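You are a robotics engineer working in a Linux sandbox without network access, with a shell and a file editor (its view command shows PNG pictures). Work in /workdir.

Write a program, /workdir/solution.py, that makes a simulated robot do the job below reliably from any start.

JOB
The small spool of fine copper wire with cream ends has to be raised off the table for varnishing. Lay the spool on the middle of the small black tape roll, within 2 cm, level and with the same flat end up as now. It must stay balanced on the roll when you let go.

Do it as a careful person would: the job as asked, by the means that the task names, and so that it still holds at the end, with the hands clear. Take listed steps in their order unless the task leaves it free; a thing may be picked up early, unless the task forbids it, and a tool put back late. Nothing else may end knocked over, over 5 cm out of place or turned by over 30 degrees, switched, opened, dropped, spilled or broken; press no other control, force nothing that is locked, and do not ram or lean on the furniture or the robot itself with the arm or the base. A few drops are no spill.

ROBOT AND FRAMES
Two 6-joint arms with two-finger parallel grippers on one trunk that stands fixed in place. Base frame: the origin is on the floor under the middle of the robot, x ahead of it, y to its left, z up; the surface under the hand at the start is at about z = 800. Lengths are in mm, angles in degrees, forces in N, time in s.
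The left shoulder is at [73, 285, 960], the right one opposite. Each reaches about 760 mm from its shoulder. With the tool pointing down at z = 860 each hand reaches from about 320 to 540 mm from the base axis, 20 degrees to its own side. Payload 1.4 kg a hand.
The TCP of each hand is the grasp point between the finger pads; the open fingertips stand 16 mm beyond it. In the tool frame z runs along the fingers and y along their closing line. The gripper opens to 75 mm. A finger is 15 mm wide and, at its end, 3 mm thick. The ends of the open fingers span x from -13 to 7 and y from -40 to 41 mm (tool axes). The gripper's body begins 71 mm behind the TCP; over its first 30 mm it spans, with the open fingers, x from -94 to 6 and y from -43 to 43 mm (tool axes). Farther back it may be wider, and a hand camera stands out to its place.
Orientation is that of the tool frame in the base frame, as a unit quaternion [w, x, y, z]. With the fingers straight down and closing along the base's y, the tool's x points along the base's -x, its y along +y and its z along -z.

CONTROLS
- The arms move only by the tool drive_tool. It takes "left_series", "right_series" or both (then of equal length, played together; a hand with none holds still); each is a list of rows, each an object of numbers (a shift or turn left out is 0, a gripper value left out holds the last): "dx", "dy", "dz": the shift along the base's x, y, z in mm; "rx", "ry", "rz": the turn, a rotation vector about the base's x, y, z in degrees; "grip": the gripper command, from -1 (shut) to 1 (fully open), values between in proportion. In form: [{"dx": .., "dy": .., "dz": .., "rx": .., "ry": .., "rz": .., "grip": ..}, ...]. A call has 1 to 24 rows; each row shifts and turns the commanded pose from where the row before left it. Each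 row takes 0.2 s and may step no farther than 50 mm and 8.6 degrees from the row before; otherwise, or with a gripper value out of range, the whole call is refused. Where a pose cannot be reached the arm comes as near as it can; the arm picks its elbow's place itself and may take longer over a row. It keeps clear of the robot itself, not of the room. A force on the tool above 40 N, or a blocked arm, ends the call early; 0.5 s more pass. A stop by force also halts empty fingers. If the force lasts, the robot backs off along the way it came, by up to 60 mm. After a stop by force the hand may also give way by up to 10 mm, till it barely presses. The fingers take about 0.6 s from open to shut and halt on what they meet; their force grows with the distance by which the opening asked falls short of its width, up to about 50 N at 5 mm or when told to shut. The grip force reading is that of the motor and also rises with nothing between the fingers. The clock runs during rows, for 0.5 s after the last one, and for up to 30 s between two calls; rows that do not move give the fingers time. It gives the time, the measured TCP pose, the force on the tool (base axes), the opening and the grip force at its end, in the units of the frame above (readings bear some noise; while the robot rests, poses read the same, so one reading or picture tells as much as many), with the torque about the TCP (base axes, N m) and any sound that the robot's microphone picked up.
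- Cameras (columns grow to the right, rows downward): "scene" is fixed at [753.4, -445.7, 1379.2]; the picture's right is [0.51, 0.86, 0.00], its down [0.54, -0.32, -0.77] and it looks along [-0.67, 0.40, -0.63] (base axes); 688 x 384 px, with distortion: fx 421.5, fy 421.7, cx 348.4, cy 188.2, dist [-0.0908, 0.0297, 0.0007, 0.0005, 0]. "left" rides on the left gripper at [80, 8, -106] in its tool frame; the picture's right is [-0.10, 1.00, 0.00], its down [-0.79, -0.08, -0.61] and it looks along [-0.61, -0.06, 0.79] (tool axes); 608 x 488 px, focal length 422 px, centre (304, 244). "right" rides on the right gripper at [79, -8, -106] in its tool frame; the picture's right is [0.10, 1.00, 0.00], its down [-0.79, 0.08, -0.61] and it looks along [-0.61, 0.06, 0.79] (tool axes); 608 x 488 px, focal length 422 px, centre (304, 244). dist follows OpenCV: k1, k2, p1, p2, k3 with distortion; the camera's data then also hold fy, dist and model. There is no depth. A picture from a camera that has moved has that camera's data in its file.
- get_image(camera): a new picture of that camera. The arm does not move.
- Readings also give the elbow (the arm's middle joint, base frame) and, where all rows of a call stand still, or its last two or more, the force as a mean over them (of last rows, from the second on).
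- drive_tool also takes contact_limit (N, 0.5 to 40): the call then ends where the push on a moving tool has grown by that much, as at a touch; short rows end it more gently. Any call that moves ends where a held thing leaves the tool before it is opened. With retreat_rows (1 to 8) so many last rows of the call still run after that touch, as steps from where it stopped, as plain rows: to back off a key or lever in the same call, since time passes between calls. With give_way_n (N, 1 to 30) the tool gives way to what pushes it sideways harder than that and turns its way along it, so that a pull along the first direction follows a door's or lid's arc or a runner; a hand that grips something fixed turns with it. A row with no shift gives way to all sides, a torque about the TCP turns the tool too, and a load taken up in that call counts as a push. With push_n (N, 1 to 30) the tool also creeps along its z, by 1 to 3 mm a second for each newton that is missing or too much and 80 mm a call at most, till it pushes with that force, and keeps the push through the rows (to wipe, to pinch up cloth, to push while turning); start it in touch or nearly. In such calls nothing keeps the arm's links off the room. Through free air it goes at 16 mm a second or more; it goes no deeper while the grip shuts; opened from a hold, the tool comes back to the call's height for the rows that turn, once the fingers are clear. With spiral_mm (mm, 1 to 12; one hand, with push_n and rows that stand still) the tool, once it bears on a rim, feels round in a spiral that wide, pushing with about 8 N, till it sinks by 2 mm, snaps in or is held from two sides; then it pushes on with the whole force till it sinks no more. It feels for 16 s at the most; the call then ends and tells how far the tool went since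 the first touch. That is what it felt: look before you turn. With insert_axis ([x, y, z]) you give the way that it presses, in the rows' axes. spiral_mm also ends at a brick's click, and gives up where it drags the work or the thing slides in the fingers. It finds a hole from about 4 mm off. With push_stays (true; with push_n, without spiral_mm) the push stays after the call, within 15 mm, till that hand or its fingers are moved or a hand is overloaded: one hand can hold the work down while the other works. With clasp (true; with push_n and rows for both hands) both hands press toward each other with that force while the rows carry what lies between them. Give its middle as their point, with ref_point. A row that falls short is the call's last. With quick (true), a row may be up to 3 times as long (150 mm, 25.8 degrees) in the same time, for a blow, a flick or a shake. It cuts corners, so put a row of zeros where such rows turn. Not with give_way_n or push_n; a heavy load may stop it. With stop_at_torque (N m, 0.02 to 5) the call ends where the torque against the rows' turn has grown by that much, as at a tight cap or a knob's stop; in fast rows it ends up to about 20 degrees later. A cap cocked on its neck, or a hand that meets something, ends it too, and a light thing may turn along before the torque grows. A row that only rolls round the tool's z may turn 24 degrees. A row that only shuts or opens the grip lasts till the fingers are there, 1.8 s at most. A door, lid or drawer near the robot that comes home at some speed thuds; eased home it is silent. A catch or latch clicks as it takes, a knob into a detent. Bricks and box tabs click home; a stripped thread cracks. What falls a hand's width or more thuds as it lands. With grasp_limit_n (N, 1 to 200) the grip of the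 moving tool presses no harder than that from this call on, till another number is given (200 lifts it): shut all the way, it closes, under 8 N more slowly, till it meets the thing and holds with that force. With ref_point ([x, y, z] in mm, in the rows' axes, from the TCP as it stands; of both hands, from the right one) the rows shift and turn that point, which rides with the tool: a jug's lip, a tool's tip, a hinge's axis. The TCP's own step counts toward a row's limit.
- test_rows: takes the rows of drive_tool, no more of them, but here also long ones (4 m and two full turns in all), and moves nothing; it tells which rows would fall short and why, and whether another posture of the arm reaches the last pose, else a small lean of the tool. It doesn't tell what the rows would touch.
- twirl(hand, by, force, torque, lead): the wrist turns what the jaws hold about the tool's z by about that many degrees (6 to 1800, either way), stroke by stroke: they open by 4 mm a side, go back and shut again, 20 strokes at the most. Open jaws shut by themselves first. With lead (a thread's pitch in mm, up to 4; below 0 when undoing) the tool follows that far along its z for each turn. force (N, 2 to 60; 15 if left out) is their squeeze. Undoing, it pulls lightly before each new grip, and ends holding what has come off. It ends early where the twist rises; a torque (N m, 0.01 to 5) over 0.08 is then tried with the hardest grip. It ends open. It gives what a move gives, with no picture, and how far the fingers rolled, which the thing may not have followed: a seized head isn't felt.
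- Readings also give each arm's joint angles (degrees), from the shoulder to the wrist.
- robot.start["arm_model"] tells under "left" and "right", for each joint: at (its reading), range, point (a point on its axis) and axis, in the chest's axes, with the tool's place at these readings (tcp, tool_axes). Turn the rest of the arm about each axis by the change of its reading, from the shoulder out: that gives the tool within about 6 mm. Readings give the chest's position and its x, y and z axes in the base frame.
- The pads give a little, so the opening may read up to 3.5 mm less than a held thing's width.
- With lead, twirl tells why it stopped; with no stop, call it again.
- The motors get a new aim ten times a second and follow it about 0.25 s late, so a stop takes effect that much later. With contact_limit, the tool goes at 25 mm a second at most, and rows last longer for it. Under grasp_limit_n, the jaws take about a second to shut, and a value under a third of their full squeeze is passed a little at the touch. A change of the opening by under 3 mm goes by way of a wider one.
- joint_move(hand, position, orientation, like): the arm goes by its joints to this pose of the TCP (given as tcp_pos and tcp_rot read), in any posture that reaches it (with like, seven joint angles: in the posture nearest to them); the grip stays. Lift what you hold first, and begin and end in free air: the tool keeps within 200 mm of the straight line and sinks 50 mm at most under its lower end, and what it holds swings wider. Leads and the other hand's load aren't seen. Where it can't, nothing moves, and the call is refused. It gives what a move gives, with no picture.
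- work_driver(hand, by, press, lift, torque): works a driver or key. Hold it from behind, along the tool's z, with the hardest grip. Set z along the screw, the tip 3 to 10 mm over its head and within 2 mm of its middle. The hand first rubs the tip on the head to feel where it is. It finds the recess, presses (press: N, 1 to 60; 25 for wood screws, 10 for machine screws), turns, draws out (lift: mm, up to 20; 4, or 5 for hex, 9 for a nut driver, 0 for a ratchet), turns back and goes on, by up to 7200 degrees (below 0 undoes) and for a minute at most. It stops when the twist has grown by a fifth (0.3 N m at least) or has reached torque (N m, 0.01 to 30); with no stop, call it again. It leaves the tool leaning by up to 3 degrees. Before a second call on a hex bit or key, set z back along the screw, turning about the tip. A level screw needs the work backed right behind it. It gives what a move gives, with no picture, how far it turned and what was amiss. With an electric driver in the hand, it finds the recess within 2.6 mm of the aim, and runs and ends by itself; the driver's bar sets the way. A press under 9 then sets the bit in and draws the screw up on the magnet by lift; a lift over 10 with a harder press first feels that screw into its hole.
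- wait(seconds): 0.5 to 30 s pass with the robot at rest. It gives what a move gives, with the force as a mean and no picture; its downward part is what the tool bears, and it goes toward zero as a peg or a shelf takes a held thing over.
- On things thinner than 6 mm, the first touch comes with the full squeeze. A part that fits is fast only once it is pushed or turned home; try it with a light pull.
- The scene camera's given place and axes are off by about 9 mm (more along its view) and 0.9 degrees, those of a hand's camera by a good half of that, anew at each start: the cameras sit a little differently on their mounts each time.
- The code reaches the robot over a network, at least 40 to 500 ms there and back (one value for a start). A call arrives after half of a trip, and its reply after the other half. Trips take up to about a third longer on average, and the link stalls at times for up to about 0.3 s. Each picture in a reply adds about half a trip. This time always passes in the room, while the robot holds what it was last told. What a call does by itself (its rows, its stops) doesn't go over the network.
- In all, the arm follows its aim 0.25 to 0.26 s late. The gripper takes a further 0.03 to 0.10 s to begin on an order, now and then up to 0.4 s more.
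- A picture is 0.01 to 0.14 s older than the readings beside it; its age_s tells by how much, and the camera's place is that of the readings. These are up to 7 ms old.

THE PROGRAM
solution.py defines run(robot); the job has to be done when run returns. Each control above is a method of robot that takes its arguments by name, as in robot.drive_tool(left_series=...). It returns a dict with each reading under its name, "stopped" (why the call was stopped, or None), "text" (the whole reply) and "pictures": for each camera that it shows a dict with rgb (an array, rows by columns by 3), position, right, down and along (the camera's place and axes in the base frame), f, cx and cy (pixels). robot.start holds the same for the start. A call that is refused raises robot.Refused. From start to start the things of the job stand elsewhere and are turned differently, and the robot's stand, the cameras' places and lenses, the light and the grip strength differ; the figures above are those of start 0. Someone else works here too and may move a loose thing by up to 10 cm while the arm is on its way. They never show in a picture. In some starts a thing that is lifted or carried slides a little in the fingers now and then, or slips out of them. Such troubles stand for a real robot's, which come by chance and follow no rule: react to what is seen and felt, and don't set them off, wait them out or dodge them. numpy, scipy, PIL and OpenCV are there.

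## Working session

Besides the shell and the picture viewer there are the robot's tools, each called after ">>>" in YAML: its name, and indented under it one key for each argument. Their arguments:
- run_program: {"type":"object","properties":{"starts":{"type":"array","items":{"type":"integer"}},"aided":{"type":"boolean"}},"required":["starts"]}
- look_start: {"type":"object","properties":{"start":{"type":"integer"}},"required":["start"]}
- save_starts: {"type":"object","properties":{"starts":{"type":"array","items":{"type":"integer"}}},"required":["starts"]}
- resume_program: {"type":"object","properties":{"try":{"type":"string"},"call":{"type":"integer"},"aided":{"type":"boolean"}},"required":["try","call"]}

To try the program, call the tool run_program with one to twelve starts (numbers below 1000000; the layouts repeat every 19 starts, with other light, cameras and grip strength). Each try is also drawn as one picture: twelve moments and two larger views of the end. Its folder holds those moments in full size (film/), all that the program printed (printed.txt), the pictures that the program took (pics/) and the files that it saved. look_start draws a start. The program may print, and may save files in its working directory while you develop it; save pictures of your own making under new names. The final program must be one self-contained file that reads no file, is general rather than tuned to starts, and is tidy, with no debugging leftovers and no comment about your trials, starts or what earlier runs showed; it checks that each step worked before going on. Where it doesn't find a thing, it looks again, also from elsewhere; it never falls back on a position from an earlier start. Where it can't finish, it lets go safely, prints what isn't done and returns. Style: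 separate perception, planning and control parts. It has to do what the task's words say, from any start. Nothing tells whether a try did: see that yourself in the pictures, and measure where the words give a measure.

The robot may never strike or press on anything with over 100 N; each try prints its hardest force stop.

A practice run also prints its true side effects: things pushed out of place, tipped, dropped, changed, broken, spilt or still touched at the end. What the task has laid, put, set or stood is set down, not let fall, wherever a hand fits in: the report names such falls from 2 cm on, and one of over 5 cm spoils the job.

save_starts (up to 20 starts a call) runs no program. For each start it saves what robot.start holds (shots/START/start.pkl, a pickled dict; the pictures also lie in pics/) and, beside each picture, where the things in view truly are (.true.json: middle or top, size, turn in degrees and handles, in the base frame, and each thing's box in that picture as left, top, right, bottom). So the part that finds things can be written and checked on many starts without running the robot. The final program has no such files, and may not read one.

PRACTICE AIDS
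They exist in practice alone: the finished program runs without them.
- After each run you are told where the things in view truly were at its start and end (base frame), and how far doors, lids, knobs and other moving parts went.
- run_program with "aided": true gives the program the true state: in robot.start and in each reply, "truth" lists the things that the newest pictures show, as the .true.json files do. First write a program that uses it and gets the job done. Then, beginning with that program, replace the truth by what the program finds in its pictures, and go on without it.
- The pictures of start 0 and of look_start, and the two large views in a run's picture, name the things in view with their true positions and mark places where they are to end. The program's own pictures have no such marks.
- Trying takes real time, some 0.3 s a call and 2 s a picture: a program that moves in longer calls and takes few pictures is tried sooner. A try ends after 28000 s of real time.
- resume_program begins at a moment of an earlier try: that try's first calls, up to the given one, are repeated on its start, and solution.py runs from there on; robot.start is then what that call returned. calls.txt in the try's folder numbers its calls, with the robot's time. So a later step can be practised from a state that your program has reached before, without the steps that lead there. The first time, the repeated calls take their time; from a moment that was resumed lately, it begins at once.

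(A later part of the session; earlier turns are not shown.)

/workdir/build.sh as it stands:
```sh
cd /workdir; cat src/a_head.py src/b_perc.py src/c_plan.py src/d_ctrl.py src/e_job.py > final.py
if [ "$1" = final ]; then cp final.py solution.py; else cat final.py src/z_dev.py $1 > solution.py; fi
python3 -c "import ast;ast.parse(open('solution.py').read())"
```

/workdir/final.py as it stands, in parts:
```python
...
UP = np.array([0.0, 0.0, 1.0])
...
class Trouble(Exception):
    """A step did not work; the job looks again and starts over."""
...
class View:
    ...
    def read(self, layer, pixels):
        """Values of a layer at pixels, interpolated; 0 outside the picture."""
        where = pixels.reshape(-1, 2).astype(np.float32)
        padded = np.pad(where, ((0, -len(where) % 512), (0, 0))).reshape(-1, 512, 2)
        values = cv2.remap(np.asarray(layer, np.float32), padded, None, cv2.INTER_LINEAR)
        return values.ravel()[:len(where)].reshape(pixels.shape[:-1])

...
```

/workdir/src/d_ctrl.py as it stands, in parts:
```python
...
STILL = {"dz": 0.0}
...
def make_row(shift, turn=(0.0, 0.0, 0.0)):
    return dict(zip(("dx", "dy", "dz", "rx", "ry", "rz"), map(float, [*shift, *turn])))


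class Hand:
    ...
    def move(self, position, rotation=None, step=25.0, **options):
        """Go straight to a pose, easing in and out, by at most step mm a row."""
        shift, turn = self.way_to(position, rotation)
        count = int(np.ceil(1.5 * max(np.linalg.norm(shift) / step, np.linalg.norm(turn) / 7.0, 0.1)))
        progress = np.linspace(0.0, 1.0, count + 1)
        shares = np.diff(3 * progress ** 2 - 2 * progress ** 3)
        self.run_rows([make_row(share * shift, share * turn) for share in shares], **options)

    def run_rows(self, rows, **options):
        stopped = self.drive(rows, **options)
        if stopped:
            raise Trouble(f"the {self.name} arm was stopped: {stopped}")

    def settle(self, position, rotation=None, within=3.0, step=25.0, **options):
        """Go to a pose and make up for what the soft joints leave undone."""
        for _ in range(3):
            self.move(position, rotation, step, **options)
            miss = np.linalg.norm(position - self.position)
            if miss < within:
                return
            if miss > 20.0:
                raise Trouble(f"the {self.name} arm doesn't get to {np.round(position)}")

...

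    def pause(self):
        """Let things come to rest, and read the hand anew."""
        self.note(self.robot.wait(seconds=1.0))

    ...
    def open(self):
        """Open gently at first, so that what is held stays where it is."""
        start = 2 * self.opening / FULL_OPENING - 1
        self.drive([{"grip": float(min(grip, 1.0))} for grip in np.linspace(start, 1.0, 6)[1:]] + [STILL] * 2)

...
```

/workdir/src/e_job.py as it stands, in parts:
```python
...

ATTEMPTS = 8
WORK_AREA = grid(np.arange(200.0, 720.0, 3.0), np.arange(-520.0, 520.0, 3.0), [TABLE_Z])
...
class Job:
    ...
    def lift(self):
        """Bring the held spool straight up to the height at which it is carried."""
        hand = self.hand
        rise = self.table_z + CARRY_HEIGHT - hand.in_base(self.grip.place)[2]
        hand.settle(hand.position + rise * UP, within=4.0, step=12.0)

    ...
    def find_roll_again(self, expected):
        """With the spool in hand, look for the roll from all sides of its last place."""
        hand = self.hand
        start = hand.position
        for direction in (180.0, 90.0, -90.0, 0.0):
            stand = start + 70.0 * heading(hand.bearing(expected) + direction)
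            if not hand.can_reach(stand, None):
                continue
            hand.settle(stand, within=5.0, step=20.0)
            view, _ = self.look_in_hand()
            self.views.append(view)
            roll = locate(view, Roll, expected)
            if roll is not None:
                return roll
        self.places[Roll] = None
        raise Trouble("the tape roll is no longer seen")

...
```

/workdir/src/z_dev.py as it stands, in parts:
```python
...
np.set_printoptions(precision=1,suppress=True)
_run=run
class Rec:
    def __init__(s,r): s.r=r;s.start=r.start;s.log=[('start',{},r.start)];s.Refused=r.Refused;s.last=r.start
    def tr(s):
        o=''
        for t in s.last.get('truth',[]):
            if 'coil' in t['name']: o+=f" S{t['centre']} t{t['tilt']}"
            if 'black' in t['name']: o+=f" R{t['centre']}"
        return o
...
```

```bash
cd /workdir; grep -v '^>' runs/008_start2/printed.txt | grep -v 'd\[ 0.   0.  -2.5\]' | sed -e 's/ R\[429.0, -59.0, 807.0\]//; s/\.0,/,/g; s/\.0\]/]/g' | cut -c1-170 | head -120
```

```text
    {'spool': array([434., 137., 800.]), 'tape roll': array([425., -46., 800.])}
#1 t5.2 r d[ -40.  -155.3  -27. ] -> [220.6, -240.2, 980.5] F[2.9, 0.9, 1.4] w74.8 S[438, 124, 813] t0  
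#2 t8.1 l d[  19.2 -225.2  -52.7] -> [376.6, 2, 932.3] F[-3.6, 3.7, -1.7] w75.1 S[438, 124, 813] t0  
   #3 tape roll: [425.9 -58.6 801.6] axis [1.5 0.6] like 1.00 sup 1.00
#4 t11.1 l d[ -2.2 161.   -2.3] -> [377, 158.7, 926.2] F[3.6, -3.1, 1.1] w75.1 S[438, 124, 813] t0  
   #5 spool: [441.9 125.9 798. ] axis [0.2 0.6] like 0.95 sup 0.93
   yaw off 0 pitch 20
#8 t13.6 l d[ 44.7 -22.1 -51.8] -> [417.3, 139.6, 876.9] F[-0.7, -0.6, -0.2] w75.1 S[483, 132, 813] t0  
   #9 spool: [480.4 134.5 798.6] axis [ 0.3 -0.1] like 0.86 sup 0.90
Starting over: the spool has been moved.
#11 t17.7 l d[ 0.   0.  53.1] -> [419.5, 138.5, 921] F[0.1, 0, -1.8] w75.1 S[519, 138, 813] t0  
    {'spool': array([480.8, 134.4, 798.9]), 'tape roll': array([429.4, -57.2, 802.3])}
#12 t19.7 l d[ -36.8 -150.5    9. ] -> [384.9, -11.8, 941.1] F[-4, 5.1, -1.5] w75.1 S[519, 138, 813] t0  
   #13 tape roll: [428.8 -56.3 803.1] axis [ 0.5 -0.9] like 1.00 sup 1.00
#14 t22.5 l d[ 35.4 170.  -11.1] -> [418.4, 154.8, 924.6] F[0.9, -0.2, -1.1] w75.1 S[519, 138, 813] t0  
   #15 spool: [524.9 142.7 800.8] axis [-1.1  0.5] like 0.91 sup 0.92
   yaw off 0 pitch 20
#18 t26.1 l d[ 82.8  -3.9 -49.4] -> [498, 153.6, 880.3] F[-5.5, 1, 0.4] w75.1 S[519, 138, 813] t0  
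   #19 spool: [521.8 139.3 799.1] axis [0.2 0.1] like 0.96 sup 0.92
#20 t27.5 l d[ 2.7 -6.9 -4.7] -> [503.6, 148.8, 875.1] F[-9.9, 3.8, -1] w75.1 S[519, 138, 813] t0  
   #21 spool: [522.1 136.6 799.8] axis [-0.1 -0.2] like 0.95 sup 0.92
#22 t29.7 l d[  6.3  -8.4 -26.1] -> [509.5, 140.8, 851.9] F[-3.6, 2.3, 0] w75.1 S[519, 138, 813] t0  
   #23 spool: [520.1 136.5 799.7] axis [0.2 0. ] like 0.93 sup 0.90
#24 t32.0 l d[  7.2  -3.1 -27.4] -> [515.6, 137.9, 823.8] F[-4.8, 1.9, 0] w75.1 S[519, 138, 813] t0  
   #25 spool: [519.6 136.4 799.8] axis [-0.2 -0. ] like 0.80 sup 0.85
#26 t34.7 l d[0. 0. 0.] -> [518, 136.8, 823.7] F[-1.14, 0.98, 0.85] w52.9 S[518, 138, 813] t0  
   #27 spool: [519.4 136.2 800.2] axis [0.1 0. ] like 0.78 sup 0.91
#28 t37.0 l d[ 0.  0. 46.] -> [510.5, 139.5, 847.6] F[-5.4, 1.8, -3.8] w52.9 S[510, 140, 836] t3  
Starting over: the left arm doesn't get to [518. 137. 870.].
#30 t39.8 l d[ 0.   0.  21.7] -> [512.4, 139.2, 869.6] F[-5.2, 2, -5] w52.9 S[512, 140, 858] t3  
   yaw off 0 pitch 20
#33 t40.9 l d[-1.   0.4  0.1] -> [513.2, 138.6, 875.1] F[8.3, -2.3, -0.4] w52.9 S[513, 140, 864] t0  
   #34 spool: [514.8 138.1 851.4] axis [-0.1  0. ] like 0.92 sup 0.95
#35 t43.0 l d[ -1.9   0.9 -33.2] -> [511.3, 138.7, 850.2] F[-0.4, 1.1, -0.8] w52.9 S[512, 139, 839] t1  
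#50 t62.0 l d[0. 0. 0.] -> [516.3, 136.9, 823.5] F[-0.85, 0.05, 0.86] w75.0 S[513, 139, 813] t0  
#51 t64.0 l d[-17.9   6.5  46.2] -> [499.3, 143.8, 860.7] F[7.1, -3, -0.7] w75.0 S[513, 139, 813] t0  
#52 t65.6 l d[ 0.   0.  69.3] -> [496, 144.1, 925] F[-0.5, 0.2, -2.1] w75.0 S[513, 139, 813] t0  
    {'spool': array([515.2, 137.5, 800.2]), 'tape roll': array([430.1, -58.4, 804.2])}
#53 t68.0 l d[-112.6 -157.2    5. ] -> [385.4, -14, 943.9] F[-4.7, 4.9, -1.6] w75.0 S[513, 139, 813] t0  
   #54 tape roll: [428.5 -56.9 802.8] axis [ 0.8 -0.7] like 1.00 sup 1.00
#55 t71.1 l d[ 68.6 173.3 -13.9] -> [451.8, 157.7, 924.6] F[-3.2, 0.1, -2.1] w75.0 S[513, 139, 813] t0  
   #56 spool: [520.1 141.3 799.7] axis [-1.2  0.5] like 0.94 sup 0.94
   yaw off 0 pitch 20
#59 t73.6 l d[ 44.3  -8.  -50. ] -> [494, 151, 878.3] F[-5.9, 1.4, -0.1] w75.0 S[513, 139, 813] t0  
   #60 spool: [516.2 140.3 799. ] axis [ 0.3 -0. ] like 0.96 sup 0.92
#61 t76.0 l d[ 10.6  -6.7 -30. ] -> [504.4, 147.1, 848.8] F[-7.3, 1.4, 0.3] w75.0 S[513, 139, 813] t0  
   #62 spool: [515.6 139.  799.5] axis [ 0.1 -0.1] like 0.90 sup 0.91
#63 t77.2 l d[-0.7 -4.1 -0. ] -> [504.7, 144.5, 848.3] F[-5.3, 2.8, 0.3] w75.0 S[513, 139, 813] t0  
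   #64 spool: [514.9 137.3 799.8] axis [ 0.  -0.1] like 0.91 sup 0.91
#65 t79.3 l d[  6.6  -6.  -23.6] -> [511.4, 137.8, 826.5] F[-4, 1.8, 0.6] w75.0 S[513, 139, 813] t0  
   #66 spool: [514.7 137.1 799.5] axis [-0.1  0.1] like 0.82 sup 0.87
#67 t82.0 l d[0. 0. 0.] -> [513, 137.4, 826.7] F[-2.92, 1.54, 0.69] w53.3 S[513, 138, 813] t0  
   #68 spool: [514.2 136.5 799.8] axis [ 0.2 -0.2] like 0.77 sup 0.88
#69 t84.3 l d[ 0.   0.  46.2] -> [507.7, 138.3, 850.6] F[5.8, -1.5, -4.7] w53.3 S[507, 140, 836] t3  
Starting over: the left arm doesn't get to [513. 137. 873.].
#71 t87.1 l d[ 0.   0.  22.3] -> [507.9, 137.5, 873.7] F[-0.6, 0.9, -4.6] w53.3 S[507, 139, 859] t3  
   yaw off 0 pitch 20
#74 t88.2 l d[-1.3  0.5 -0.8] -> [509.1, 137.5, 879.1] F[7.7, -2.8, -0.8] w53.3 S[509, 139, 865] t1  
   #75 spool: [510.6 136.5 852.6] axis [-0.6  0.2] like 0.93 sup 0.93
#76 t90.5 l d[ -2.4   0.3 -34.6] -> [508.2, 137.7, 857.3] F[-0.1, 0.1, 1.1] w53.3 S[509, 138, 844] t2  
#91 t109.5 l d[0. 0. 0.] -> [511.1, 135.5, 824.9] F[-1.78, 1.05, 1.42] w75.1 S[508, 138, 813] t0  
#92 t111.5 l d[-18.1   6.8  46.1] -> [494, 142.1, 861.3] F[5, -0.3, -0.7] w75.1 S[508, 138, 813] t0  
#93 t113.1 l d[ 0.   0.  68.7] -> [491.2, 142.9, 925.8] F[-0.8, 0.4, -2.8] w75.1 S[508, 138, 813] t0  
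    {'spool': array([509.4, 136.3, 799.9]), 'tape roll': array([430.5, -58.7, 804. ])}
#94 t115.5 l d[-107.4 -156.3    4.2] -> [384.6, -13.1, 941] F[-4.7, 5.1, -1.1] w75.1 S[508, 138, 813] t0  
   #95 tape roll: [429.1 -56.6 802.7] axis [ 0.  -0.7] like 1.00 sup 1.00
#96 t118.3 l d[ 63.7 171.6 -11. ] -> [448.6, 154.8, 926.1] F[0.8, -2.2, 0.8] w75.1 S[508, 138, 813] t0  
   #97 spool: [512.7 140.6 799.3] axis [-0.6  0.6] like 0.96 sup 0.94
   yaw off 0 pitch 20
#100 t120.6 l d[ 41.5  -5.4 -51.1] -> [485.2, 151.7, 880.9] F[-10.7, 2.7, -1.2] w75.1 S[508, 138, 813] t0  
   #101 spool: [511.5 139.8 798.9] axis [0.2 0.1] like 0.93 sup 0.92
#102 t121.9 l d[ 5.3 -4.3 -5.5] -> [491, 148.9, 874.8] F[-5.7, 0.9, 0.5] w75.1 S[508, 138, 813] t0  
   #103 spool: [510.7 139.3 798.9] axis [ 0.1 -0. ] like 0.96 sup 0.92
#104 t124.1 l d[  7.9  -5.5 -26.6] -> [499.4, 144, 848.6] F[-6.1, 2.3, 1.1] w75.1 S[508, 138, 813] t0  
   #105 spool: [509.7 137.3 799.7] axis [ 0.  -0.1] like 0.93 sup 0.91
#106 t126.2 l d[  6.7  -5.6 -24.1] -> [506.9, 140.2, 824.5] F[-4.6, 1.7, 0.4] w75.1 S[508, 138, 813] t0  
   #107 spool: [508.9 136.4 799.6] axis [-0. -0.] like 0.87 sup 0.88
#108 t128.7 l d[0. 0. 0.] -> [509.4, 138, 824.6] F[-0.96, 0.59, 0.53] w53.0 S[508, 139, 813] t0  
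   #109 spool: [509.2 137.7 799.9] axis [0.1 0. ] like 0.82 sup 0.91
#110 t130.9 l d[ 0.   0.  45.4] -> [504, 139.4, 849.4] F[-0.6, -0.8, -4.9] w53.7 S[504, 139, 815] t4  
Starting over: the left arm doesn't get to [509. 138. 870.].
#112 t134.8 l d[0. 0. 0.] -> [508.7, 138.1, 860.6] F[0.81, 0, -1.4] w75.0 S[502, 145, 813] t0  
#113 t136.4 l d[ 0.   0.  69.4] -> [509.8, 137.3, 928.1] F[-1.8, 0.9, -2.4] w75.0 S[502, 145, 813] t0  
    {'spool': array([507.7, 138.4, 803.2]), 'tape roll': array([429.1, -58.4, 803.2])}
#114 t138.8 l d[-127.3 -150.4    1.9] -> [382.5, -12.2, 932.8] F[2.1, -1.7, -1.1] w75.0 S[502, 145, 813] t0  
   #115 tape roll: [428.9 -56.1 803.8] axis [ 0.4 -0.8] like 1.00 sup 1.00
#116 t141.6 l d[ 64.1 172.6  -2.8] -> [448.2, 155.7, 932.8] F[4.5, -1.9, 1.1] w75.0 S[502, 145, 813] t0  
   #117 spool: [507.4 146.7 799.3] axis [-1.   0.7] like 0.97 sup 0.93
   yaw off 0 pitch 20
#120 t144.1 l d[ 35.4   0.  -58.1] -> [477.8, 158.7, 878.9] F[-7.4, 1.8, -0.3] w75.0 S[502, 145, 813] t0  
   #121 spool: [504.6 146.4 798.6] axis [ 0.3 -0.1] like 0.94 sup 0.92
#122 t145.4 l d[ 5.8 -5.2 -3.6] -> [484.9, 155, 875.4] F[-5.9, 2.3, -0.2] w75.0 S[502, 145, 813] t0  
   #123 spool: [504.1 144.3 799.2] axis [0.1 0.2] like 0.95 sup 0.92
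#124 t147.7 l d[  7.3  -6.3 -27. ] -> [493.2, 150.6, 849.4] F[-3.1, 1.6, 0.9] w75.0 S[502, 145, 813] t0  
   #125 spool: [503.5 143.5 799.4] axis [ 0.1 -0.1] like 0.91 sup 0.90
#126 t149.9 l d[  6.9  -6.  -25.2] -> [500.6, 144.6, 824.1] F[0.2, -0.5, 0.2] w75.0 S[502, 145, 813] t0  
   #127 spool: [502.9 143.  799.6] axis [-0.1 -0. ] like 0.83 sup 0.85
#128 t152.7 l d[0. 0. 0.] -> [503.3, 143.4, 824.2] F[-4.26, 1.66, 0.37] w53.0 S[502, 145, 813] t0  
   #129 spool: [502.6 143.2 799.6] axis [0.1 0. ] like 0.86 sup 0.90
#130 t154.9 l d[ 0.   0.  47.1] -> [496.2, 145.1, 851.9] F[-1, 0.9, -5.7] w53.0 S[494, 147, 840] t3  
Starting over: the left arm doesn't get to [503. 143. 871.].
#132 t157.8 l d[ 0.   0.  19.3] -> [497.6, 145.8, 872.3] F[6.7, -2.8, -3.9] w53.1 S[495, 147, 860] t3  
   yaw off 0 pitch 20
#135 t159.0 l d[10.9 -3.6 -1. ] -> [507.7, 141.3, 873.7] F[4.6, -0.4, -2.2] w53.1 S[506, 143, 862] t0  
   #136 spool: [507.  141.2 849.4] axis [-0.1  0.2] like 0.93 sup 0.92
#137 t161.1 l d[  0.8   0.7 -30.7] -> [510.8, 140.5, 856.3] F[-0.4, -0.3, 0.3] w53.1 S[510, 142, 845] t2  
#153 t181.3 l d[0. 0. 0.] -> [514.2, 138.1, 822.1] F[-0.92, 0.49, 1.07] w74.6 S[511, 141, 813] t0  
#154 t183.3 l d[-18.4   7.   46. ] -> [497.5, 145.2, 858.3] F[4.7, -2.2, -1.6] w74.6 S[511, 141, 813] t0  
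#155 t184.9 l d[ 0.   0.  71.7] -> [493, 146.2, 926.8] F[-0.3, 1, -2.6] w74.6 S[511, 141, 813] t0  
    {'spool': array([512.9, 139.1, 800. ]), 'tape roll': array([429.9, -57.8, 804.7])}
#156 t187.3 l d[-109.8 -158.8    3.2] -> [386.5, -12, 940.8] F[-5.2, 6.9, -2.8] w74.6 S[511, 141, 813] t0  
   #157 tape roll: [429.4 -56.7 802.3] axis [ 0.3 -0.4] like 1.00 sup 1.00
#158 t190.3 l d[ 65.1 172.9 -10.8] -> [449.6, 158.5, 924.1] F[4.7, -2, 0.7] w74.6 S[511, 141, 813] t0  
   #159 spool: [516.4 144.  799.5] axis [-0.6  0.3] like 0.95 sup 0.93
   yaw off 0 pitch 20
#162 t192.6 l d[ 44.1  -6.5 -48.9] -> [491, 152.9, 882.6] F[-5.8, 1.1, -0.4] w74.6 S[511, 141, 813] t0  
   #163 spool: [513.9 142.3 798.8] axis [ 0.2 -0.2] like 0.96 sup 0.92
#164 t193.9 l d[ 1.9 -3.5 -7.1] -> [493.2, 150.5, 874.8] F[-5.4, 2, 0.1] w74.6 S[511, 141, 813] t0  
   #165 spool: [513.6 140.7 799.3] axis [0.  0.2] like 0.96 sup 0.92
#166 t196.2 l d[  8.4  -5.5 -26.2] -> [503, 146.2, 848.2] F[-3.6, 1.7, 0.9] w74.6 S[511, 141, 813] t0  
```

```bash
cd /workdir; python3 - <<'E'
p='src/d_ctrl.py';s=open(p).read()
a=s.index("    def settle(");b=s.index("    def pause(")
s=s[:a]+'''    def settle(self, position, within, step):
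        """Go to a position and make up for what the soft joints leave undone."""
        for _ in range(4):
            if np.linalg.norm(position - self.position) < within:
                return
            self.move(position, step=step)
        if np.linalg.norm(position - self.position) > 3 * within:
            raise Trouble(f"the {self.name} arm doesn't get to {np.round(position)}")

    def touch_down(self, gap):
        """Sink in small steps until what is held is borne. False if that isn't so soon after the gap.

        The joints' friction also halts the hand for a while, the longest as it sets out.
        """
        sunk = [0.0]
        start = self.position[2]
        while sunk[-1] < gap + 8.0:
            self.run_rows([make_row(-2.5 * UP), STILL, STILL])
            sunk.append(start - self.position[2])
            patience = 12 if sunk[-1] < 3.0 else 4 if sunk[-1] < gap - 3.0 else 2
            if len(sunk) > patience and sunk[-1] - sunk[-1 - patience] < min(0.6 * patience, 2.5):
                return True
        return False

'''+s[b:]
open(p,'w').write(s)
p='src/e_job.py';s=open(p).read()
s=s.replace("ATTEMPTS = 8","ATTEMPTS = 12").replace("within=4.0, step=12.0","within=6.0, step=12.0").replace("within=5.0, step=20.0","within=8.0, step=20.0")
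open(p,'w').write(s)
p='src/z_dev.py';s=open(p).read()
s=s.replace("print(","dbg(").replace("_run=run\n","""_run=run
import builtins
DBG=open('dev.txt','w')
def dbg(*a):
    builtins.print(' '.join(map(str,a)).replace('.0,',',').replace('.0]',']'),file=DBG,flush=True)
def print(*a):
    dbg('***',*a);builtins.print(f'#{len(REC.log)-1}',*a)
""")
open(p,'w').write(s)
E
sh build.sh; cat > lg.sh <<'E'
# usage: lg.sh START [from to]
d=$(ls -d /workdir/runs/*_start$1 | tail -1); echo $d
grep -v '^> \(choose\|straddle\|survey\)' $d/dev.txt | grep -v 'd\[ 0.   0.  -2.5\]' | sed -e 's/  */ /g' | cut -c1-150 | sed -n "${2:-1},${3:-200}p"
E
```

```text
(no output)
```

>>> run_program:
  starts: [2,7,11,12,17]
  aided: true

```text
start 2: the program ran to its end; ended at 80 s after 68 calls; force stops 0; side effects: none; picture: runs/009_start2/film.png
truly, at the start (base frame, mm): copper crossover coil middle [438.0, 124.0, 813.0], turned -70.0 degrees; small black tape roll middle [429.0, -59.0, 807.0], turned 101.0 degrees; blue tape roll middle [450.0, -307.0, 818.0], turned -90.0 degrees; maple glue block middle [620.0, 50.0, 816.0], turned 0.0 degrees; sponge middle [625.0, 478.0, 816.0]; green trigger clamp jaw middle [732.0, 243.0, 814.0], slid to 120.0 (shut 0.0, open 150.0); green trigger clamp middle [685.0, 290.0, 817.0], turned -90.0 degrees; green trigger clamp release button middle [737.0, 181.0, 814.0], slid to -0.0 (shut 0.0, open 5.0); bamboo glue block middle [660.0, -25.0, 816.0], turned -62.0 degrees; sanding block middle [645.0, -150.0, 815.0], turned -114.0 degrees
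truly, at the end (base frame, mm): copper crossover coil middle [428.0, -60.0, 828.0], turned -90.0 degrees; small black tape roll middle [429.0, -59.0, 807.0], turned 101.0 degrees; maple glue block middle [620.0, 50.0, 816.0], turned 0.0 degrees; bamboo glue block middle [660.0, -25.0, 816.0], turned -62.0 degrees; sanding block middle [645.0, -150.0, 815.0], turned -114.0 degrees; blue tape roll middle [450.0, -307.0, 818.0], turned -90.0 degrees; short walnut brace middle [650.0, -270.0, 815.0], turned -74.0 degrees; glue dish middle [780.0, 50.0, 817.0], turned -90.0 degrees; bamboo panel middle [795.0, -135.0, 809.0], turned -90.0 degrees; green trigger clamp jaw middle [732.0, 243.0, 814.0], slid to 120.0 (shut 0.0, open 150.0)
truly, parts that move: green trigger clamp jaw slides from 0 (shut) to 150 (open) mm: 120 at the start, 120 to 120 on the way, 120 at the end; green trigger clamp release button slides from 0 (shut) to 5 (open) mm: -0 at the start, -0 to -0 on the way, -0 at the end; green trigger clamp trigger turns from 0 (shut) to 22 (open) degrees: -0 at the start, -0 to -0 on the way, -0 at the end
#68 Done: the spool lies on the tape roll, 2.2 mm off the roll's middle and tilted by 0.3 degrees.

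start 7: the program ran to its end; ended at 89 s after 72 calls; force stops 0; side effects: none; picture: runs/009_start7/film.png
truly, at the start (base frame, mm): copper crossover coil middle [409.0, 365.0, 813.0], turned 96.0 degrees; small black tape roll middle [497.0, 217.0, 807.0], turned 160.0 degrees; side parallel clamp release button middle [118.0, 715.0, 886.0], slid to -0.0 (shut 0.0, open 5.0); side parallel clamp jaw middle [170.0, 724.0, 886.0], slid to 626.3 (shut 0.0, open 660.0); side parallel clamp handle middle [72.0, 768.0, 887.0], turned to -0.0 degrees (shut -2880.0, open 2880.0); long trigger clamp release button middle [213.0, 667.0, 1081.0], slid to -0.0 (shut 0.0, open 5.0); long trigger clamp jaw middle [213.0, 729.0, 1078.0], slid to 444.8 (shut 0.0, open 610.0); front parallel clamp release button middle [210.0, 674.0, 844.0], slid to -0.0 (shut 0.0, open 5.0); short trigger clamp middle [184.0, 816.0, 843.0], turned -54.0 degrees; long trigger clamp trigger middle [213.0, 687.0, 1128.0], turned to -0.0 degrees (shut 0.0, open 22.0); front parallel clamp jaw middle [220.0, 726.0, 844.0], slid to 444.9 (shut 0.0, open 600.0); blue tape roll middle [400.0, -4.0, 818.0], turned -90.0 degrees; front parallel clamp handle middle [263.0, 627.0, 844.0], turned to 0.0 degrees (shut -2880.0, open 2880.0); short trigger clamp jaw middle [140.0, 815.0, 774.0], slid to 217.8 (shut 0.0, open 300.0); short trigger clamp trigger middle [86.0, 814.0, 731.0], turned to -0.0 degrees (shut 0.0, open 22.0); short trigger clamp release button middle [134.0, 814.0, 712.0], slid to -0.0 (shut 0.0, open 5.0)
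truly, at the end (base frame, mm): copper crossover coil middle [515.0, 187.0, 828.0], turned 80.0 degrees; small black tape roll middle [515.0, 188.0, 807.0], turned 162.0 degrees; green trigger clamp jaw middle [682.0, 193.0, 814.0], slid to 120.0 (shut 0.0, open 150.0); green trigger clamp release button middle [687.0, 131.0, 814.0], slid to -0.0 (shut 0.0, open 5.0); maple glue block middle [570.0, 0.0, 816.0], turned 0.0 degrees; green trigger clamp middle [635.0, 240.0, 817.0], turned -90.0 degrees; blue tape roll middle [400.0, -4.0, 818.0], turned -90.0 degrees; green trigger clamp trigger middle [734.0, 151.0, 813.0], turned to -0.0 degrees (shut 0.0, open 22.0); sponge middle [575.0, 428.0, 816.0]; bamboo glue block middle [610.0, -75.0, 816.0], turned -62.0 degrees; glue dish middle [730.0, 0.0, 817.0], turned -90.0 degrees; pencil middle [800.0, 200.0, 804.0], turned -87.0 degrees; grey water bowl middle [590.0, 548.0, 830.0], turned -90.0 degrees; paint brush middle [835.0, 30.0, 806.0], turned -85.0 degrees; sanding block middle [595.0, -200.0, 815.0], turned -114.0 degrees; short walnut brace middle [600.0, -320.0, 815.0], turned -74.0 degrees
truly, parts that move: side parallel clamp release button slides from 0 (shut) to 5 (open) mm: -0 at the start, -0 to -0 on the way, -0 at the end; side parallel clamp jaw slides from 0 (shut) to 660 (open) mm: 626.3 at the start, 626.3 to 626.3 on the way, 626.3 at the end; side parallel clamp handle turns from -2880 (shut) to 2880 (open) degrees: -0 at the start, -0 to -0 on the way, -0 at the end; long trigger clamp release button slides from 0 (shut) to 5 (open) mm: -0 at the start, -0 to -0 on the way, -0 at the end; long trigger clamp jaw slides from 0 (shut) to 610 (open) mm: 444.8 at the start, 444.8 to 444.8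 on the way, 444.8 at the end; front parallel clamp release button slides from 0 (shut) to 5 (open) mm: -0 at the start, -0 to -0 on the way, -0 at the end; long trigger clamp trigger turns from 0 (shut) to 22 (open) degrees: -0 at the start, -0 to -0 on the way, -0 at the end; front parallel clamp jaw slides from 0 (shut) to 600 (open) mm: 444.9 at the start, 444.9 to 444.9 on the way, 444.9 at the end
#23 Starting over: the left arm was stopped: stopped in row 13 (left hand): the held thing left the tool; the commanded pose is now the measured one.
#72 Done: the spool lies on the tape roll, 3.6 mm off the roll's middle and tilted by 0.7 degrees.

start 11: the program ran to its end; ended at 147 s after 101 calls; force stops 0; side effects: none; picture: runs/009_start11/film.png
truly, at the start (base frame, mm): copper crossover coil middle [501.0, 182.0, 813.0], turned -73.0 degrees; small black tape roll middle [622.0, -114.0, 807.0], turned -168.0 degrees; side parallel clamp release button middle [268.0, 565.0, 886.0], slid to -0.0 (shut 0.0, open 5.0); side parallel clamp handle middle [222.0, 618.0, 887.0], turned to -0.0 degrees (shut -2880.0, open 2880.0); side parallel clamp jaw middle [320.0, 574.0, 886.0], slid to 626.3 (shut 0.0, open 660.0); short trigger clamp middle [334.0, 666.0, 843.0], turned -54.0 degrees; long trigger clamp release button middle [363.0, 517.0, 1081.0], slid to -0.0 (shut 0.0, open 5.0); long trigger clamp jaw middle [363.0, 579.0, 1078.0], slid to 444.8 (shut 0.0, open 610.0); front parallel clamp release button middle [360.0, 524.0, 844.0], slid to -0.0 (shut 0.0, open 5.0); long trigger clamp trigger middle [363.0, 536.0, 1128.0], turned to -0.0 degrees (shut 0.0, open 22.0); front parallel clamp jaw middle [370.0, 576.0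, 844.0], slid to 444.9 (shut 0.0, open 600.0); front parallel clamp handle middle [413.0, 477.0, 844.0], turned to 0.0 degrees (shut -2880.0, open 2880.0); short trigger clamp jaw middle [290.0, 665.0, 774.0], slid to 217.8 (shut 0.0, open 300.0); short trigger clamp trigger middle [236.0, 664.0, 731.0], turned to -0.0 degrees (shut 0.0, open 22.0); blue tape roll middle [550.0, -227.0, 818.0], turned -90.0 degrees; short trigger clamp release button middle [284.0, 664.0, 712.0], slid to -0.0 (shut 0.0, open 5.0)
truly, at the end (base frame, mm): copper crossover coil middle [622.0, -116.0, 828.0], turned -110.0 degrees; small black tape roll middle [622.0, -114.0, 807.0], turned -167.0 degrees; blue tape roll middle [550.0, -227.0, 818.0], turned -90.0 degrees; maple glue block middle [720.0, -150.0, 816.0], turned 0.0 degrees; bamboo glue block middle [760.0, -225.0, 816.0], turned -62.0 degrees; green trigger clamp release button middle [837.0, -19.0, 814.0], slid to -0.0 (shut 0.0, open 5.0); sanding block middle [745.0, -350.0, 815.0], turned -114.0 degrees; glue dish middle [880.0, -150.0, 817.0], turned -90.0 degrees; green trigger clamp jaw middle [832.0, 43.0, 814.0], slid to 120.0 (shut 0.0, open 150.0); green trigger clamp trigger middle [884.0, 1.0, 813.0], turned to -0.0 degrees (shut 0.0, open 22.0); front parallel clamp handle middle [413.0, 477.0, 844.0], turned to 0.0 degrees (shut -2880.0, open 2880.0); side parallel clamp release button middle [268.0, 565.0, 886.0], slid to -0.0 (shut 0.0, open 5.0); long trigger clamp trigger middle [363.0, 536.0, 1128.0], turned to -0.0 degrees (shut 0.0, open 22.0); side parallel clamp jaw middle [320.0, 574.0, 886.0], slid to 626.3 (shut 0.0, open 660.0); green trigger clamp middle [785.0, 90.0, 817.0], turned -90.0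 degrees; bamboo panel middle [895.0, -335.0, 809.0], turned -90.0 degrees
truly, parts that move: side parallel clamp release button slides from 0 (shut) to 5 (open) mm: -0 at the start, -0 to -0 on the way, -0 at the end; side parallel clamp handle turns from -2880 (shut) to 2880 (open) degrees: -0 at the start, -0 to -0 on the way, -0 at the end; side parallel clamp jaw slides from 0 (shut) to 660 (open) mm: 626.3 at the start, 626.3 to 626.3 on the way, 626.3 at the end; long trigger clamp release button slides from 0 (shut) to 5 (open) mm: -0 at the start, -0 to -0 on the way, -0 at the end; long trigger clamp jaw slides from 0 (shut) to 610 (open) mm: 444.8 at the start, 444.8 to 444.8 on the way, 444.8 at the end; front parallel clamp release button slides from 0 (shut) to 5 (open) mm: -0 at the start, -0 to -0 on the way, -0 at the end; long trigger clamp trigger turns from 0 (shut) to 22 (open) degrees: -0 at the start, -0 to -0 on the way, -0 at the end; front parallel clamp jaw slides from 0 (shut) to 600 (open) mm: 444.9 at the start, 444.9 to 444.9 on the way, 444.9 at the end
#10 Starting over: the spool has been moved.
#101 Done: the spool lies on the tape roll, 1.9 mm off the roll's middle and tilted by 0.6 degrees.

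start 12: the program ran to its end; ended at 112 s after 92 calls; force stops 0; side effects: none; picture: runs/009_start12/film.png
truly, at the start (base frame, mm): copper crossover coil middle [398.0, 258.0, 813.0], turned 55.0 degrees; small black tape roll middle [531.0, -79.0, 807.0], turned -105.0 degrees; blue tape roll middle [450.0, -102.0, 818.0], turned -90.0 degrees; sponge middle [625.0, 478.0, 816.0]; maple glue block middle [620.0, 50.0, 816.0], turned 0.0 degrees; green trigger clamp middle [685.0, 290.0, 817.0], turned -90.0 degrees; front parallel clamp handle middle [313.0, 677.0, 844.0], turned to 0.0 degrees (shut -2880.0, open 2880.0); sanding block middle [645.0, -150.0, 815.0], turned -114.0 degrees; green trigger clamp jaw middle [732.0, 243.0, 814.0], slid to 120.0 (shut 0.0, open 150.0)
truly, at the end (base frame, mm): copper crossover coil middle [531.0, -81.0, 828.0], turned 10.0 degrees; small black tape roll middle [531.0, -79.0, 807.0], turned -105.0 degrees; blue tape roll middle [450.0, -102.0, 818.0], turned -90.0 degrees; sanding block middle [645.0, -150.0, 815.0], turned -114.0 degrees; bamboo glue block middle [660.0, -25.0, 816.0], turned -62.0 degrees; maple glue block middle [620.0, 50.0, 816.0], turned 0.0 degrees; short walnut brace middle [650.0, -270.0, 815.0], turned -74.0 degrees; bamboo panel middle [795.0, -135.0, 809.0], turned -90.0 degrees; glue dish middle [780.0, 50.0, 817.0], turned -90.0 degrees; green trigger clamp trigger middle [784.0, 201.0, 813.0], turned to -0.0 degrees (shut 0.0, open 22.0); green trigger clamp jaw middle [732.0, 243.0, 814.0], slid to 120.0 (shut 0.0, open 150.0); blue shop rag middle [701.0, -444.0, 801.0]; paint brush middle [885.0, 80.0, 806.0], turned -85.0 degrees
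truly, parts that move: front parallel clamp handle turns from -2880 (shut) to 2880 (open) degrees: 0 at the start, 0 to 0 on the way, 0 at the end; green trigger clamp jaw slides from 0 (shut) to 150 (open) mm: 120 at the start, 120 to 120 on the way, 120 at the end; green trigger clamp release button slides from 0 (shut) to 5 (open) mm: -0 at the start, -0 to -0 on the way, -0 at the end; green trigger clamp trigger turns from 0 (shut) to 22 (open) degrees: -0 at the start, -0 to -0 on the way, -0 at the end; front parallel clamp release button slides from 0 (shut) to 5 (open) mm: -0 at the start, -0 to -0 on the way, -0 at the end
#11 Starting over: the spool has been moved.
#92 Done: the spool lies on the tape roll, 2.0 mm off the roll's middle and tilted by 0.7 degrees.

start 17: the program ran to its end; ended at 108 s after 78 calls; force stops 0; side effects: none; picture: runs/009_start17/film.png
truly, at the start (base frame, mm): copper crossover coil middle [439.0, 187.0, 813.0], turned -45.0 degrees; small black tape roll middle [548.0, -160.0, 807.0], turned -115.0 degrees; long trigger clamp release button middle [263.0, 617.0, 1081.0], slid to -0.0 (shut 0.0, open 5.0); front parallel clamp handle middle [313.0, 577.0, 844.0], turned to 0.0 degrees (shut -2880.0, open 2880.0); long trigger clamp jaw middle [263.0, 679.0, 1078.0], slid to 444.8 (shut 0.0, open 610.0); long trigger clamp trigger middle [263.0, 636.0, 1128.0], turned to -0.0 degrees (shut 0.0, open 22.0); side parallel clamp jaw middle [220.0, 674.0, 886.0], slid to 626.3 (shut 0.0, open 660.0); front parallel clamp jaw middle [270.0, 676.0, 844.0], slid to 444.9 (shut 0.0, open 600.0); blue tape roll middle [450.0, -220.0, 818.0], turned -90.0 degrees; grey water bowl middle [640.0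, 498.0, 830.0], turned -90.0 degrees; maple glue block middle [620.0, -50.0, 816.0], turned 0.0 degrees; sponge middle [625.0, 378.0, 816.0]; side parallel clamp middle [505.0, 670.0, 886.0], turned 179.0 degrees; bamboo glue block middle [660.0, -125.0, 816.0], turned -62.0 degrees; sanding block middle [645.0, -250.0, 815.0], turned -114.0 degrees
truly, at the end (base frame, mm): copper crossover coil middle [547.0, -163.0, 828.0], turned -89.0 degrees; small black tape roll middle [548.0, -160.0, 807.0], turned -115.0 degrees; blue tape roll middle [450.0, -220.0, 818.0], turned -90.0 degrees; bamboo glue block middle [660.0, -125.0, 816.0], turned -62.0 degrees; sanding block middle [645.0, -250.0, 815.0], turned -114.0 degrees; maple glue block middle [620.0, -50.0, 816.0], turned 0.0 degrees; short walnut brace middle [650.0, -370.0, 815.0], turned -74.0 degrees; bamboo panel middle [795.0, -235.0, 809.0], turned -90.0 degrees; glue dish middle [780.0, -50.0, 817.0], turned -90.0 degrees; green trigger clamp release button middle [737.0, 81.0, 814.0], slid to -0.0 (shut 0.0, open 5.0); front parallel clamp handle middle [313.0, 577.0, 844.0], turned to 0.0 degrees (shut -2880.0, open 2880.0); green trigger clamp trigger middle [784.0, 101.0, 813.0], turned to -0.0 degrees (shut 0.0, open 22.0); green trigger clamp jaw middle [732.0, 143.0, 814.0], slid to 120.0 (shut 0.0, open 150.0); long trigger clamp release button middle [263.0, 617.0, 1081.0], slid to -0.0 (shut 0.0, open 5.0); paint brush middle [885.0, -20.0, 806.0], turned -85.0 degrees; long trigger clamp trigger middle [263.0, 636.0, 1128.0], turned to -0.0 degrees (shut 0.0, open 22.0)
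truly, parts that move: long trigger clamp release button slides from 0 (shut) to 5 (open) mm: -0 at the start, -0 to -0 on the way, -0 at the end; front parallel clamp handle turns from -2880 (shut) to 2880 (open) degrees: 0 at the start, 0 to 0 on the way, 0 at the end; long trigger clamp jaw slides from 0 (shut) to 610 (open) mm: 444.8 at the start, 444.8 to 444.8 on the way, 444.8 at the end; long trigger clamp trigger turns from 0 (shut) to 22 (open) degrees: -0 at the start, -0 to -0 on the way, -0 at the end; side parallel clamp jaw slides from 0 (shut) to 660 (open) mm: 626.3 at the start, 626.3 to 626.3 on the way, 626.3 at the end; front parallel clamp jaw slides from 0 (shut) to 600 (open) mm: 444.9 at the start, 444.9 to 444.9 on the way, 444.9 at the end; green trigger clamp release button slides from 0 (shut) to 5 (open) mm: -0 at the start, -0 to -0 on the way, -0 at the end; green trigger clamp jaw slides from 0 (shut) to 150 (open) mm: 120 at the start, 120 to 120 on the way, 120 at the end
#78 Done: the spool lies on the tape roll, 2.7 mm off the roll's middle and tilted by 0.6 degrees.
```

```bash
cd /workdir; sh lg.sh 7 | head -75
```

```text
/workdir/runs/009_start7
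 {'spool': array([410., 371., 800.]), 'tape roll': array([497., 224., 800.])}
#1 t5.6 r d[ -51.8 -246.1 -3. ] -> [223.2, -238.8, 980.1] F[2.2, 1.2, 1.7] w74.9 S[409, 365, 813] t0 R[497, 217, 807] 
#2 t11.0 l d[ 95. -356.6 0. ] -> [184.6, 283.6, 985.6] F[-0.4, 1.4, -0.4] w74.9 S[409, 365, 813] t0 R[497, 217, 807] 
#3 t12.3 l d[ 0. -44.6 0. ] -> [181.4, 239.8, 985.1] F[-1.4, 2.6, -2] w74.9 S[409, 365, 813] t0 R[497, 217, 807] 
#4 t15.3 l d[251.6 -4.6 -55.1] -> [433.3, 233.7, 932] F[-6, 0, -1.3] w74.9 S[409, 365, 813] t0 R[497, 217, 807] 
 #5 tape roll: [499.5 221.8 799.1] axis [ 1.4 -1.5] like 1.00 sup 1.00
#6 t18.7 l d[-87. 124.4 -2. ] -> [351.3, 359.6, 929.5] F[5.2, -0.3, 0.4] w74.9 S[409, 365, 813] t0 R[497, 217, 807] 
 #7 spool: [415.9 369.7 797.2] axis [-1.6 -0.3] like 0.96 sup 0.94
> pick_up
 yaw off 0 pitch 20
#10 t21.2 l d[ 38.9 5. -57.5] -> [388.4, 364.5, 876.3] F[-2.9, -0.1, 0.7] w74.9 S[409, 365, 813] t0 R[497, 217, 807] 
 #11 spool: [412.5 366. 796.6] axis [0.7 0.1] like 0.93 sup 0.92
#12 t23.9 l d[ 12.6 -0.7 -30.2] -> [400.4, 363.1, 844] F[-1.5, 0.4, 0.6] w74.9 S[409, 365, 813] t0 R[497, 217, 807] 
 #13 spool: [413. 365.4 797.3] axis [ 0.3 -0.3] like 0.91 sup 0.89
#14 t26.0 l d[ 9.2 1.3 -21.8] -> [406.9, 363.2, 820.5] F[-3.5, 0, 0.4] w74.9 S[409, 365, 813] t0 R[497, 217, 807] 
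 #15 spool: [413. 364.8 797.7] axis [ 0.2 -0.1] like 0.91 sup 0.90
#16 t28.9 l d[0. 0. 0.] -> [408.3, 363.5, 820.8] F[-3.23, -0.06, 0.3] w52.6 S[409, 365, 813] t0 R[497, 217, 807] 
 #17 spool: [413.1 364.3 797.4] axis [-0.1 0.2] like 0.91 sup 0.97
#18 t31.2 l d[ 0. 0. 45.6] -> [402.8, 363.4, 855.4] F[-1, 0, -5.2] w52.6 S[403, 363, 847] t2 R[497, 217, 807] 
#19 t32.2 l d[ 5.5 0.1 11. ] -> [408.5, 363.4, 867] F[-2.1, 0.3, -4.3] w52.6 S[409, 364, 858] t2 R[497, 217, 807] 
 #20 spool: [412.1 364.2 843.7] axis [1.9 0.4] like 0.91 sup 0.93
 grip [ 3.5 0.1 23.4] [-19.2 0.1 -54. ] mount [ 6.5 4.3 -11.6] lean [-1.7 -1.1 0. ]
> lay_on_roll
> carry
 yaw off 0 pitch 20
#23 t36.4 l d[ 89.7 -144.5 -0.7] -> [505.6, 221.8, 878.7] F[4.7, -1.5, 0.6] w22.8 S[475, 238, 813] t0 R[514, 188, 807] stopped in row 13 (left hand): 
*** Starting over: the left arm was stopped: stopped in row 13 (left hand): the held thing left the tool; the commanded pose is now the measured one.
> recover
#25 t41.0 l d[0. 0. 0.] -> [505.3, 222.3, 878.3] F[2.55, -0.39, 0.44] w75.1 S[475, 238, 813] t0 R[514, 188, 807] 
#26 t42.5 l d[ 0. 0. 51.7] -> [502.8, 222.6, 921.5] F[-2.1, 0.3, -2.9] w75.1 S[475, 238, 813] t0 R[514, 188, 807] 
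 {'spool': array([510.8, 221.4, 801.1]), 'tape roll': array([502.7, 218.3, 801.1])}
#27 t43.7 l d[-56. 10. 8.5] -> [449.4, 232.1, 935.4] F[4.9, -0.5, 0.8] w75.1 S[475, 238, 813] t0 R[514, 188, 807] 
 #28 spool: [481.6 234.9 797.3] axis [-1.6 0.9] like 1.00 sup 0.90
> pick_up
 yaw off -10 pitch 20
#31 t46.5 l d[ 6.9 12.1 -62.4] -> [457.7, 242.8, 881.7] F[-0.7, 0.7, 2.1] w75.1 S[475, 238, 813] t0 R[514, 188, 807] 
 #32 spool: [477.9 237.2 796.7] axis [1.1 0.3] like 0.95 sup 0.92
#33 t47.9 l d[ 0.4 2.1 -8.1] -> [454.6, 245.6, 868.1] F[-2.4, -0.7, -0.2] w75.1 S[475, 238, 813] t0 R[514, 188, 807] 
 #34 spool: [479.2 237.9 797.7] axis [ 0.2 -0. ] like 0.96 sup 0.91
#35 t49.9 l d[ 12.8 -3.7 -21.1] -> [464.5, 243.5, 849] F[-3.8, 0.3, 0.5] w75.1 S[475, 238, 813] t0 R[514, 188, 807] 
 #36 spool: [479.3 237.2 798. ] axis [ 0.1 -0.3] like 0.91 sup 0.91
#37 t51.3 l d[ 2.8 -2.5 -1.7] -> [469.8, 241.5, 847.5] F[1.5, 0.7, 0.3] w75.1 S[475, 238, 813] t0 R[514, 188, 807] 
 #38 spool: [479. 235. 797.8] axis [ 0.1 -0. ] like 0.92 sup 0.91
#39 t53.4 l d[ 5.8 -5.3 -24.8] -> [476.3, 235.4, 825] F[-2.3, 0.2, 0.6] w75.1 S[475, 238, 813] t0 R[514, 188, 807] 
 #40 spool: [478.2 234.4 798. ] axis [0.1 0.1] like 0.86 sup 0.88
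#41 t56.2 l d[0. 0. 0.] -> [477.5, 235, 824.4] F[-2.58, 0.71, 0.93] w53.4 S[475, 238, 813] t0 R[514, 188, 807] 
 #42 spool: [478.7 234.2 797.7] axis [0.1 0.1] like 0.91 sup 0.92
#43 t58.4 l d[ 0. 0. 45.4] -> [470.3, 236.7, 851.9] F[-0.3, 0.6, -4.4] w53.4 S[467, 239, 839] t3 R[514, 188, 807] 
#44 t59.6 l d[ 7.2 -1.7 17.9] -> [479.9, 234.9, 873.5] F[-2, -0.3, -3.5] w53.4 S[477, 237, 861] t2 R[514, 188, 807] 
 #45 spool: [480.1 234.6 846.6] axis [ 1.9 -0.8] like 0.90 sup 0.93
 grip [ 8.3 -0.2 25.6] [-20.2 -0.2 -53.6] mount [ 6.5 4.3 -11.6] lean [-0.8 -0.9 0. ]
> lay_on_roll
> carry
 yaw off -10 pitch 20
#48 t61.6 l d[ 21.7 -15.9 -3.6] -> [500.1, 220.5, 875.6] F[-8.6, 1.5, -3.2] w53.4 S[498, 224, 864] t0 R[514, 188, 807] 
> line_up
 #49 spool: [501.2 220.1 849. ] axis [-0.2 -0.1] like 0.92 sup 0.93
 #49 tape roll: [516.1 186.3 801.1] axis [ 0. -0.2] like 1.00 sup 1.00
> carry
 yaw off 0 pitch 20
#52 t63.7 l d[ 15. -33.9 -5.9] -> [516.3, 185.4, 870.2] F[-0.1, 0.4, -2.1] w53.4 S[514, 189, 857] t1 R[514, 188, 807] 
 #53 spool: [517.8 184.6 843.4] axis [-0.5 0.5] like 0.91 sup 0.93
 #53 tape roll: [516. 184.9 800.8] axis [0.1 0. ] like 0.95 sup 0.95
#54 t65.6 l d[ -1.6 -0. -15.6] -> [516.1, 184.5, 858.1] F[-0.4, 0.7, -0.3] w53.4 S[514, 188, 846] t0 R[514, 188, 807] 
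 #55 spool: [517.5 184.2 831.4] axis [-0.1 -0.2] like 0.90 sup 0.92
 #55 tape roll: [516.1 184.9 800.3] axis [ 0. -0.1] like 0.95 sup 0.97
 #66 spool: [519.1 183.8 813.6] axis [-0.4 -0.2] like 0.90 sup 0.92
> let_go
#67 t81.4 l d[0. 0. 0.] -> [517.9, 184.7, 840.7] F[-0.36, 0.27, -0.07] w74.4 S[515, 187, 828] t0 R[515, 188, 807] 
#68 t83.4 l d[-17.5 4.2 46.6] -> [502.8, 187.5, 874.2] F[3.7, -0.6, -0.9] w74.4 S[515, 187, 828] t0 R[515, 188, 807] 
> check_result
 #70 spool: [519.6 184.3 814. ] axis [-0.7 -0.1] like 0.89 sup 0.89
> recover
#72 t88.5 l d[ 0. 0. 55.7] -> [500.2, 187, 926.7] F[-0.1, 0.7, -2.7] w74.4 S[515, 187, 828] t0 R[515, 188, 807] 
```

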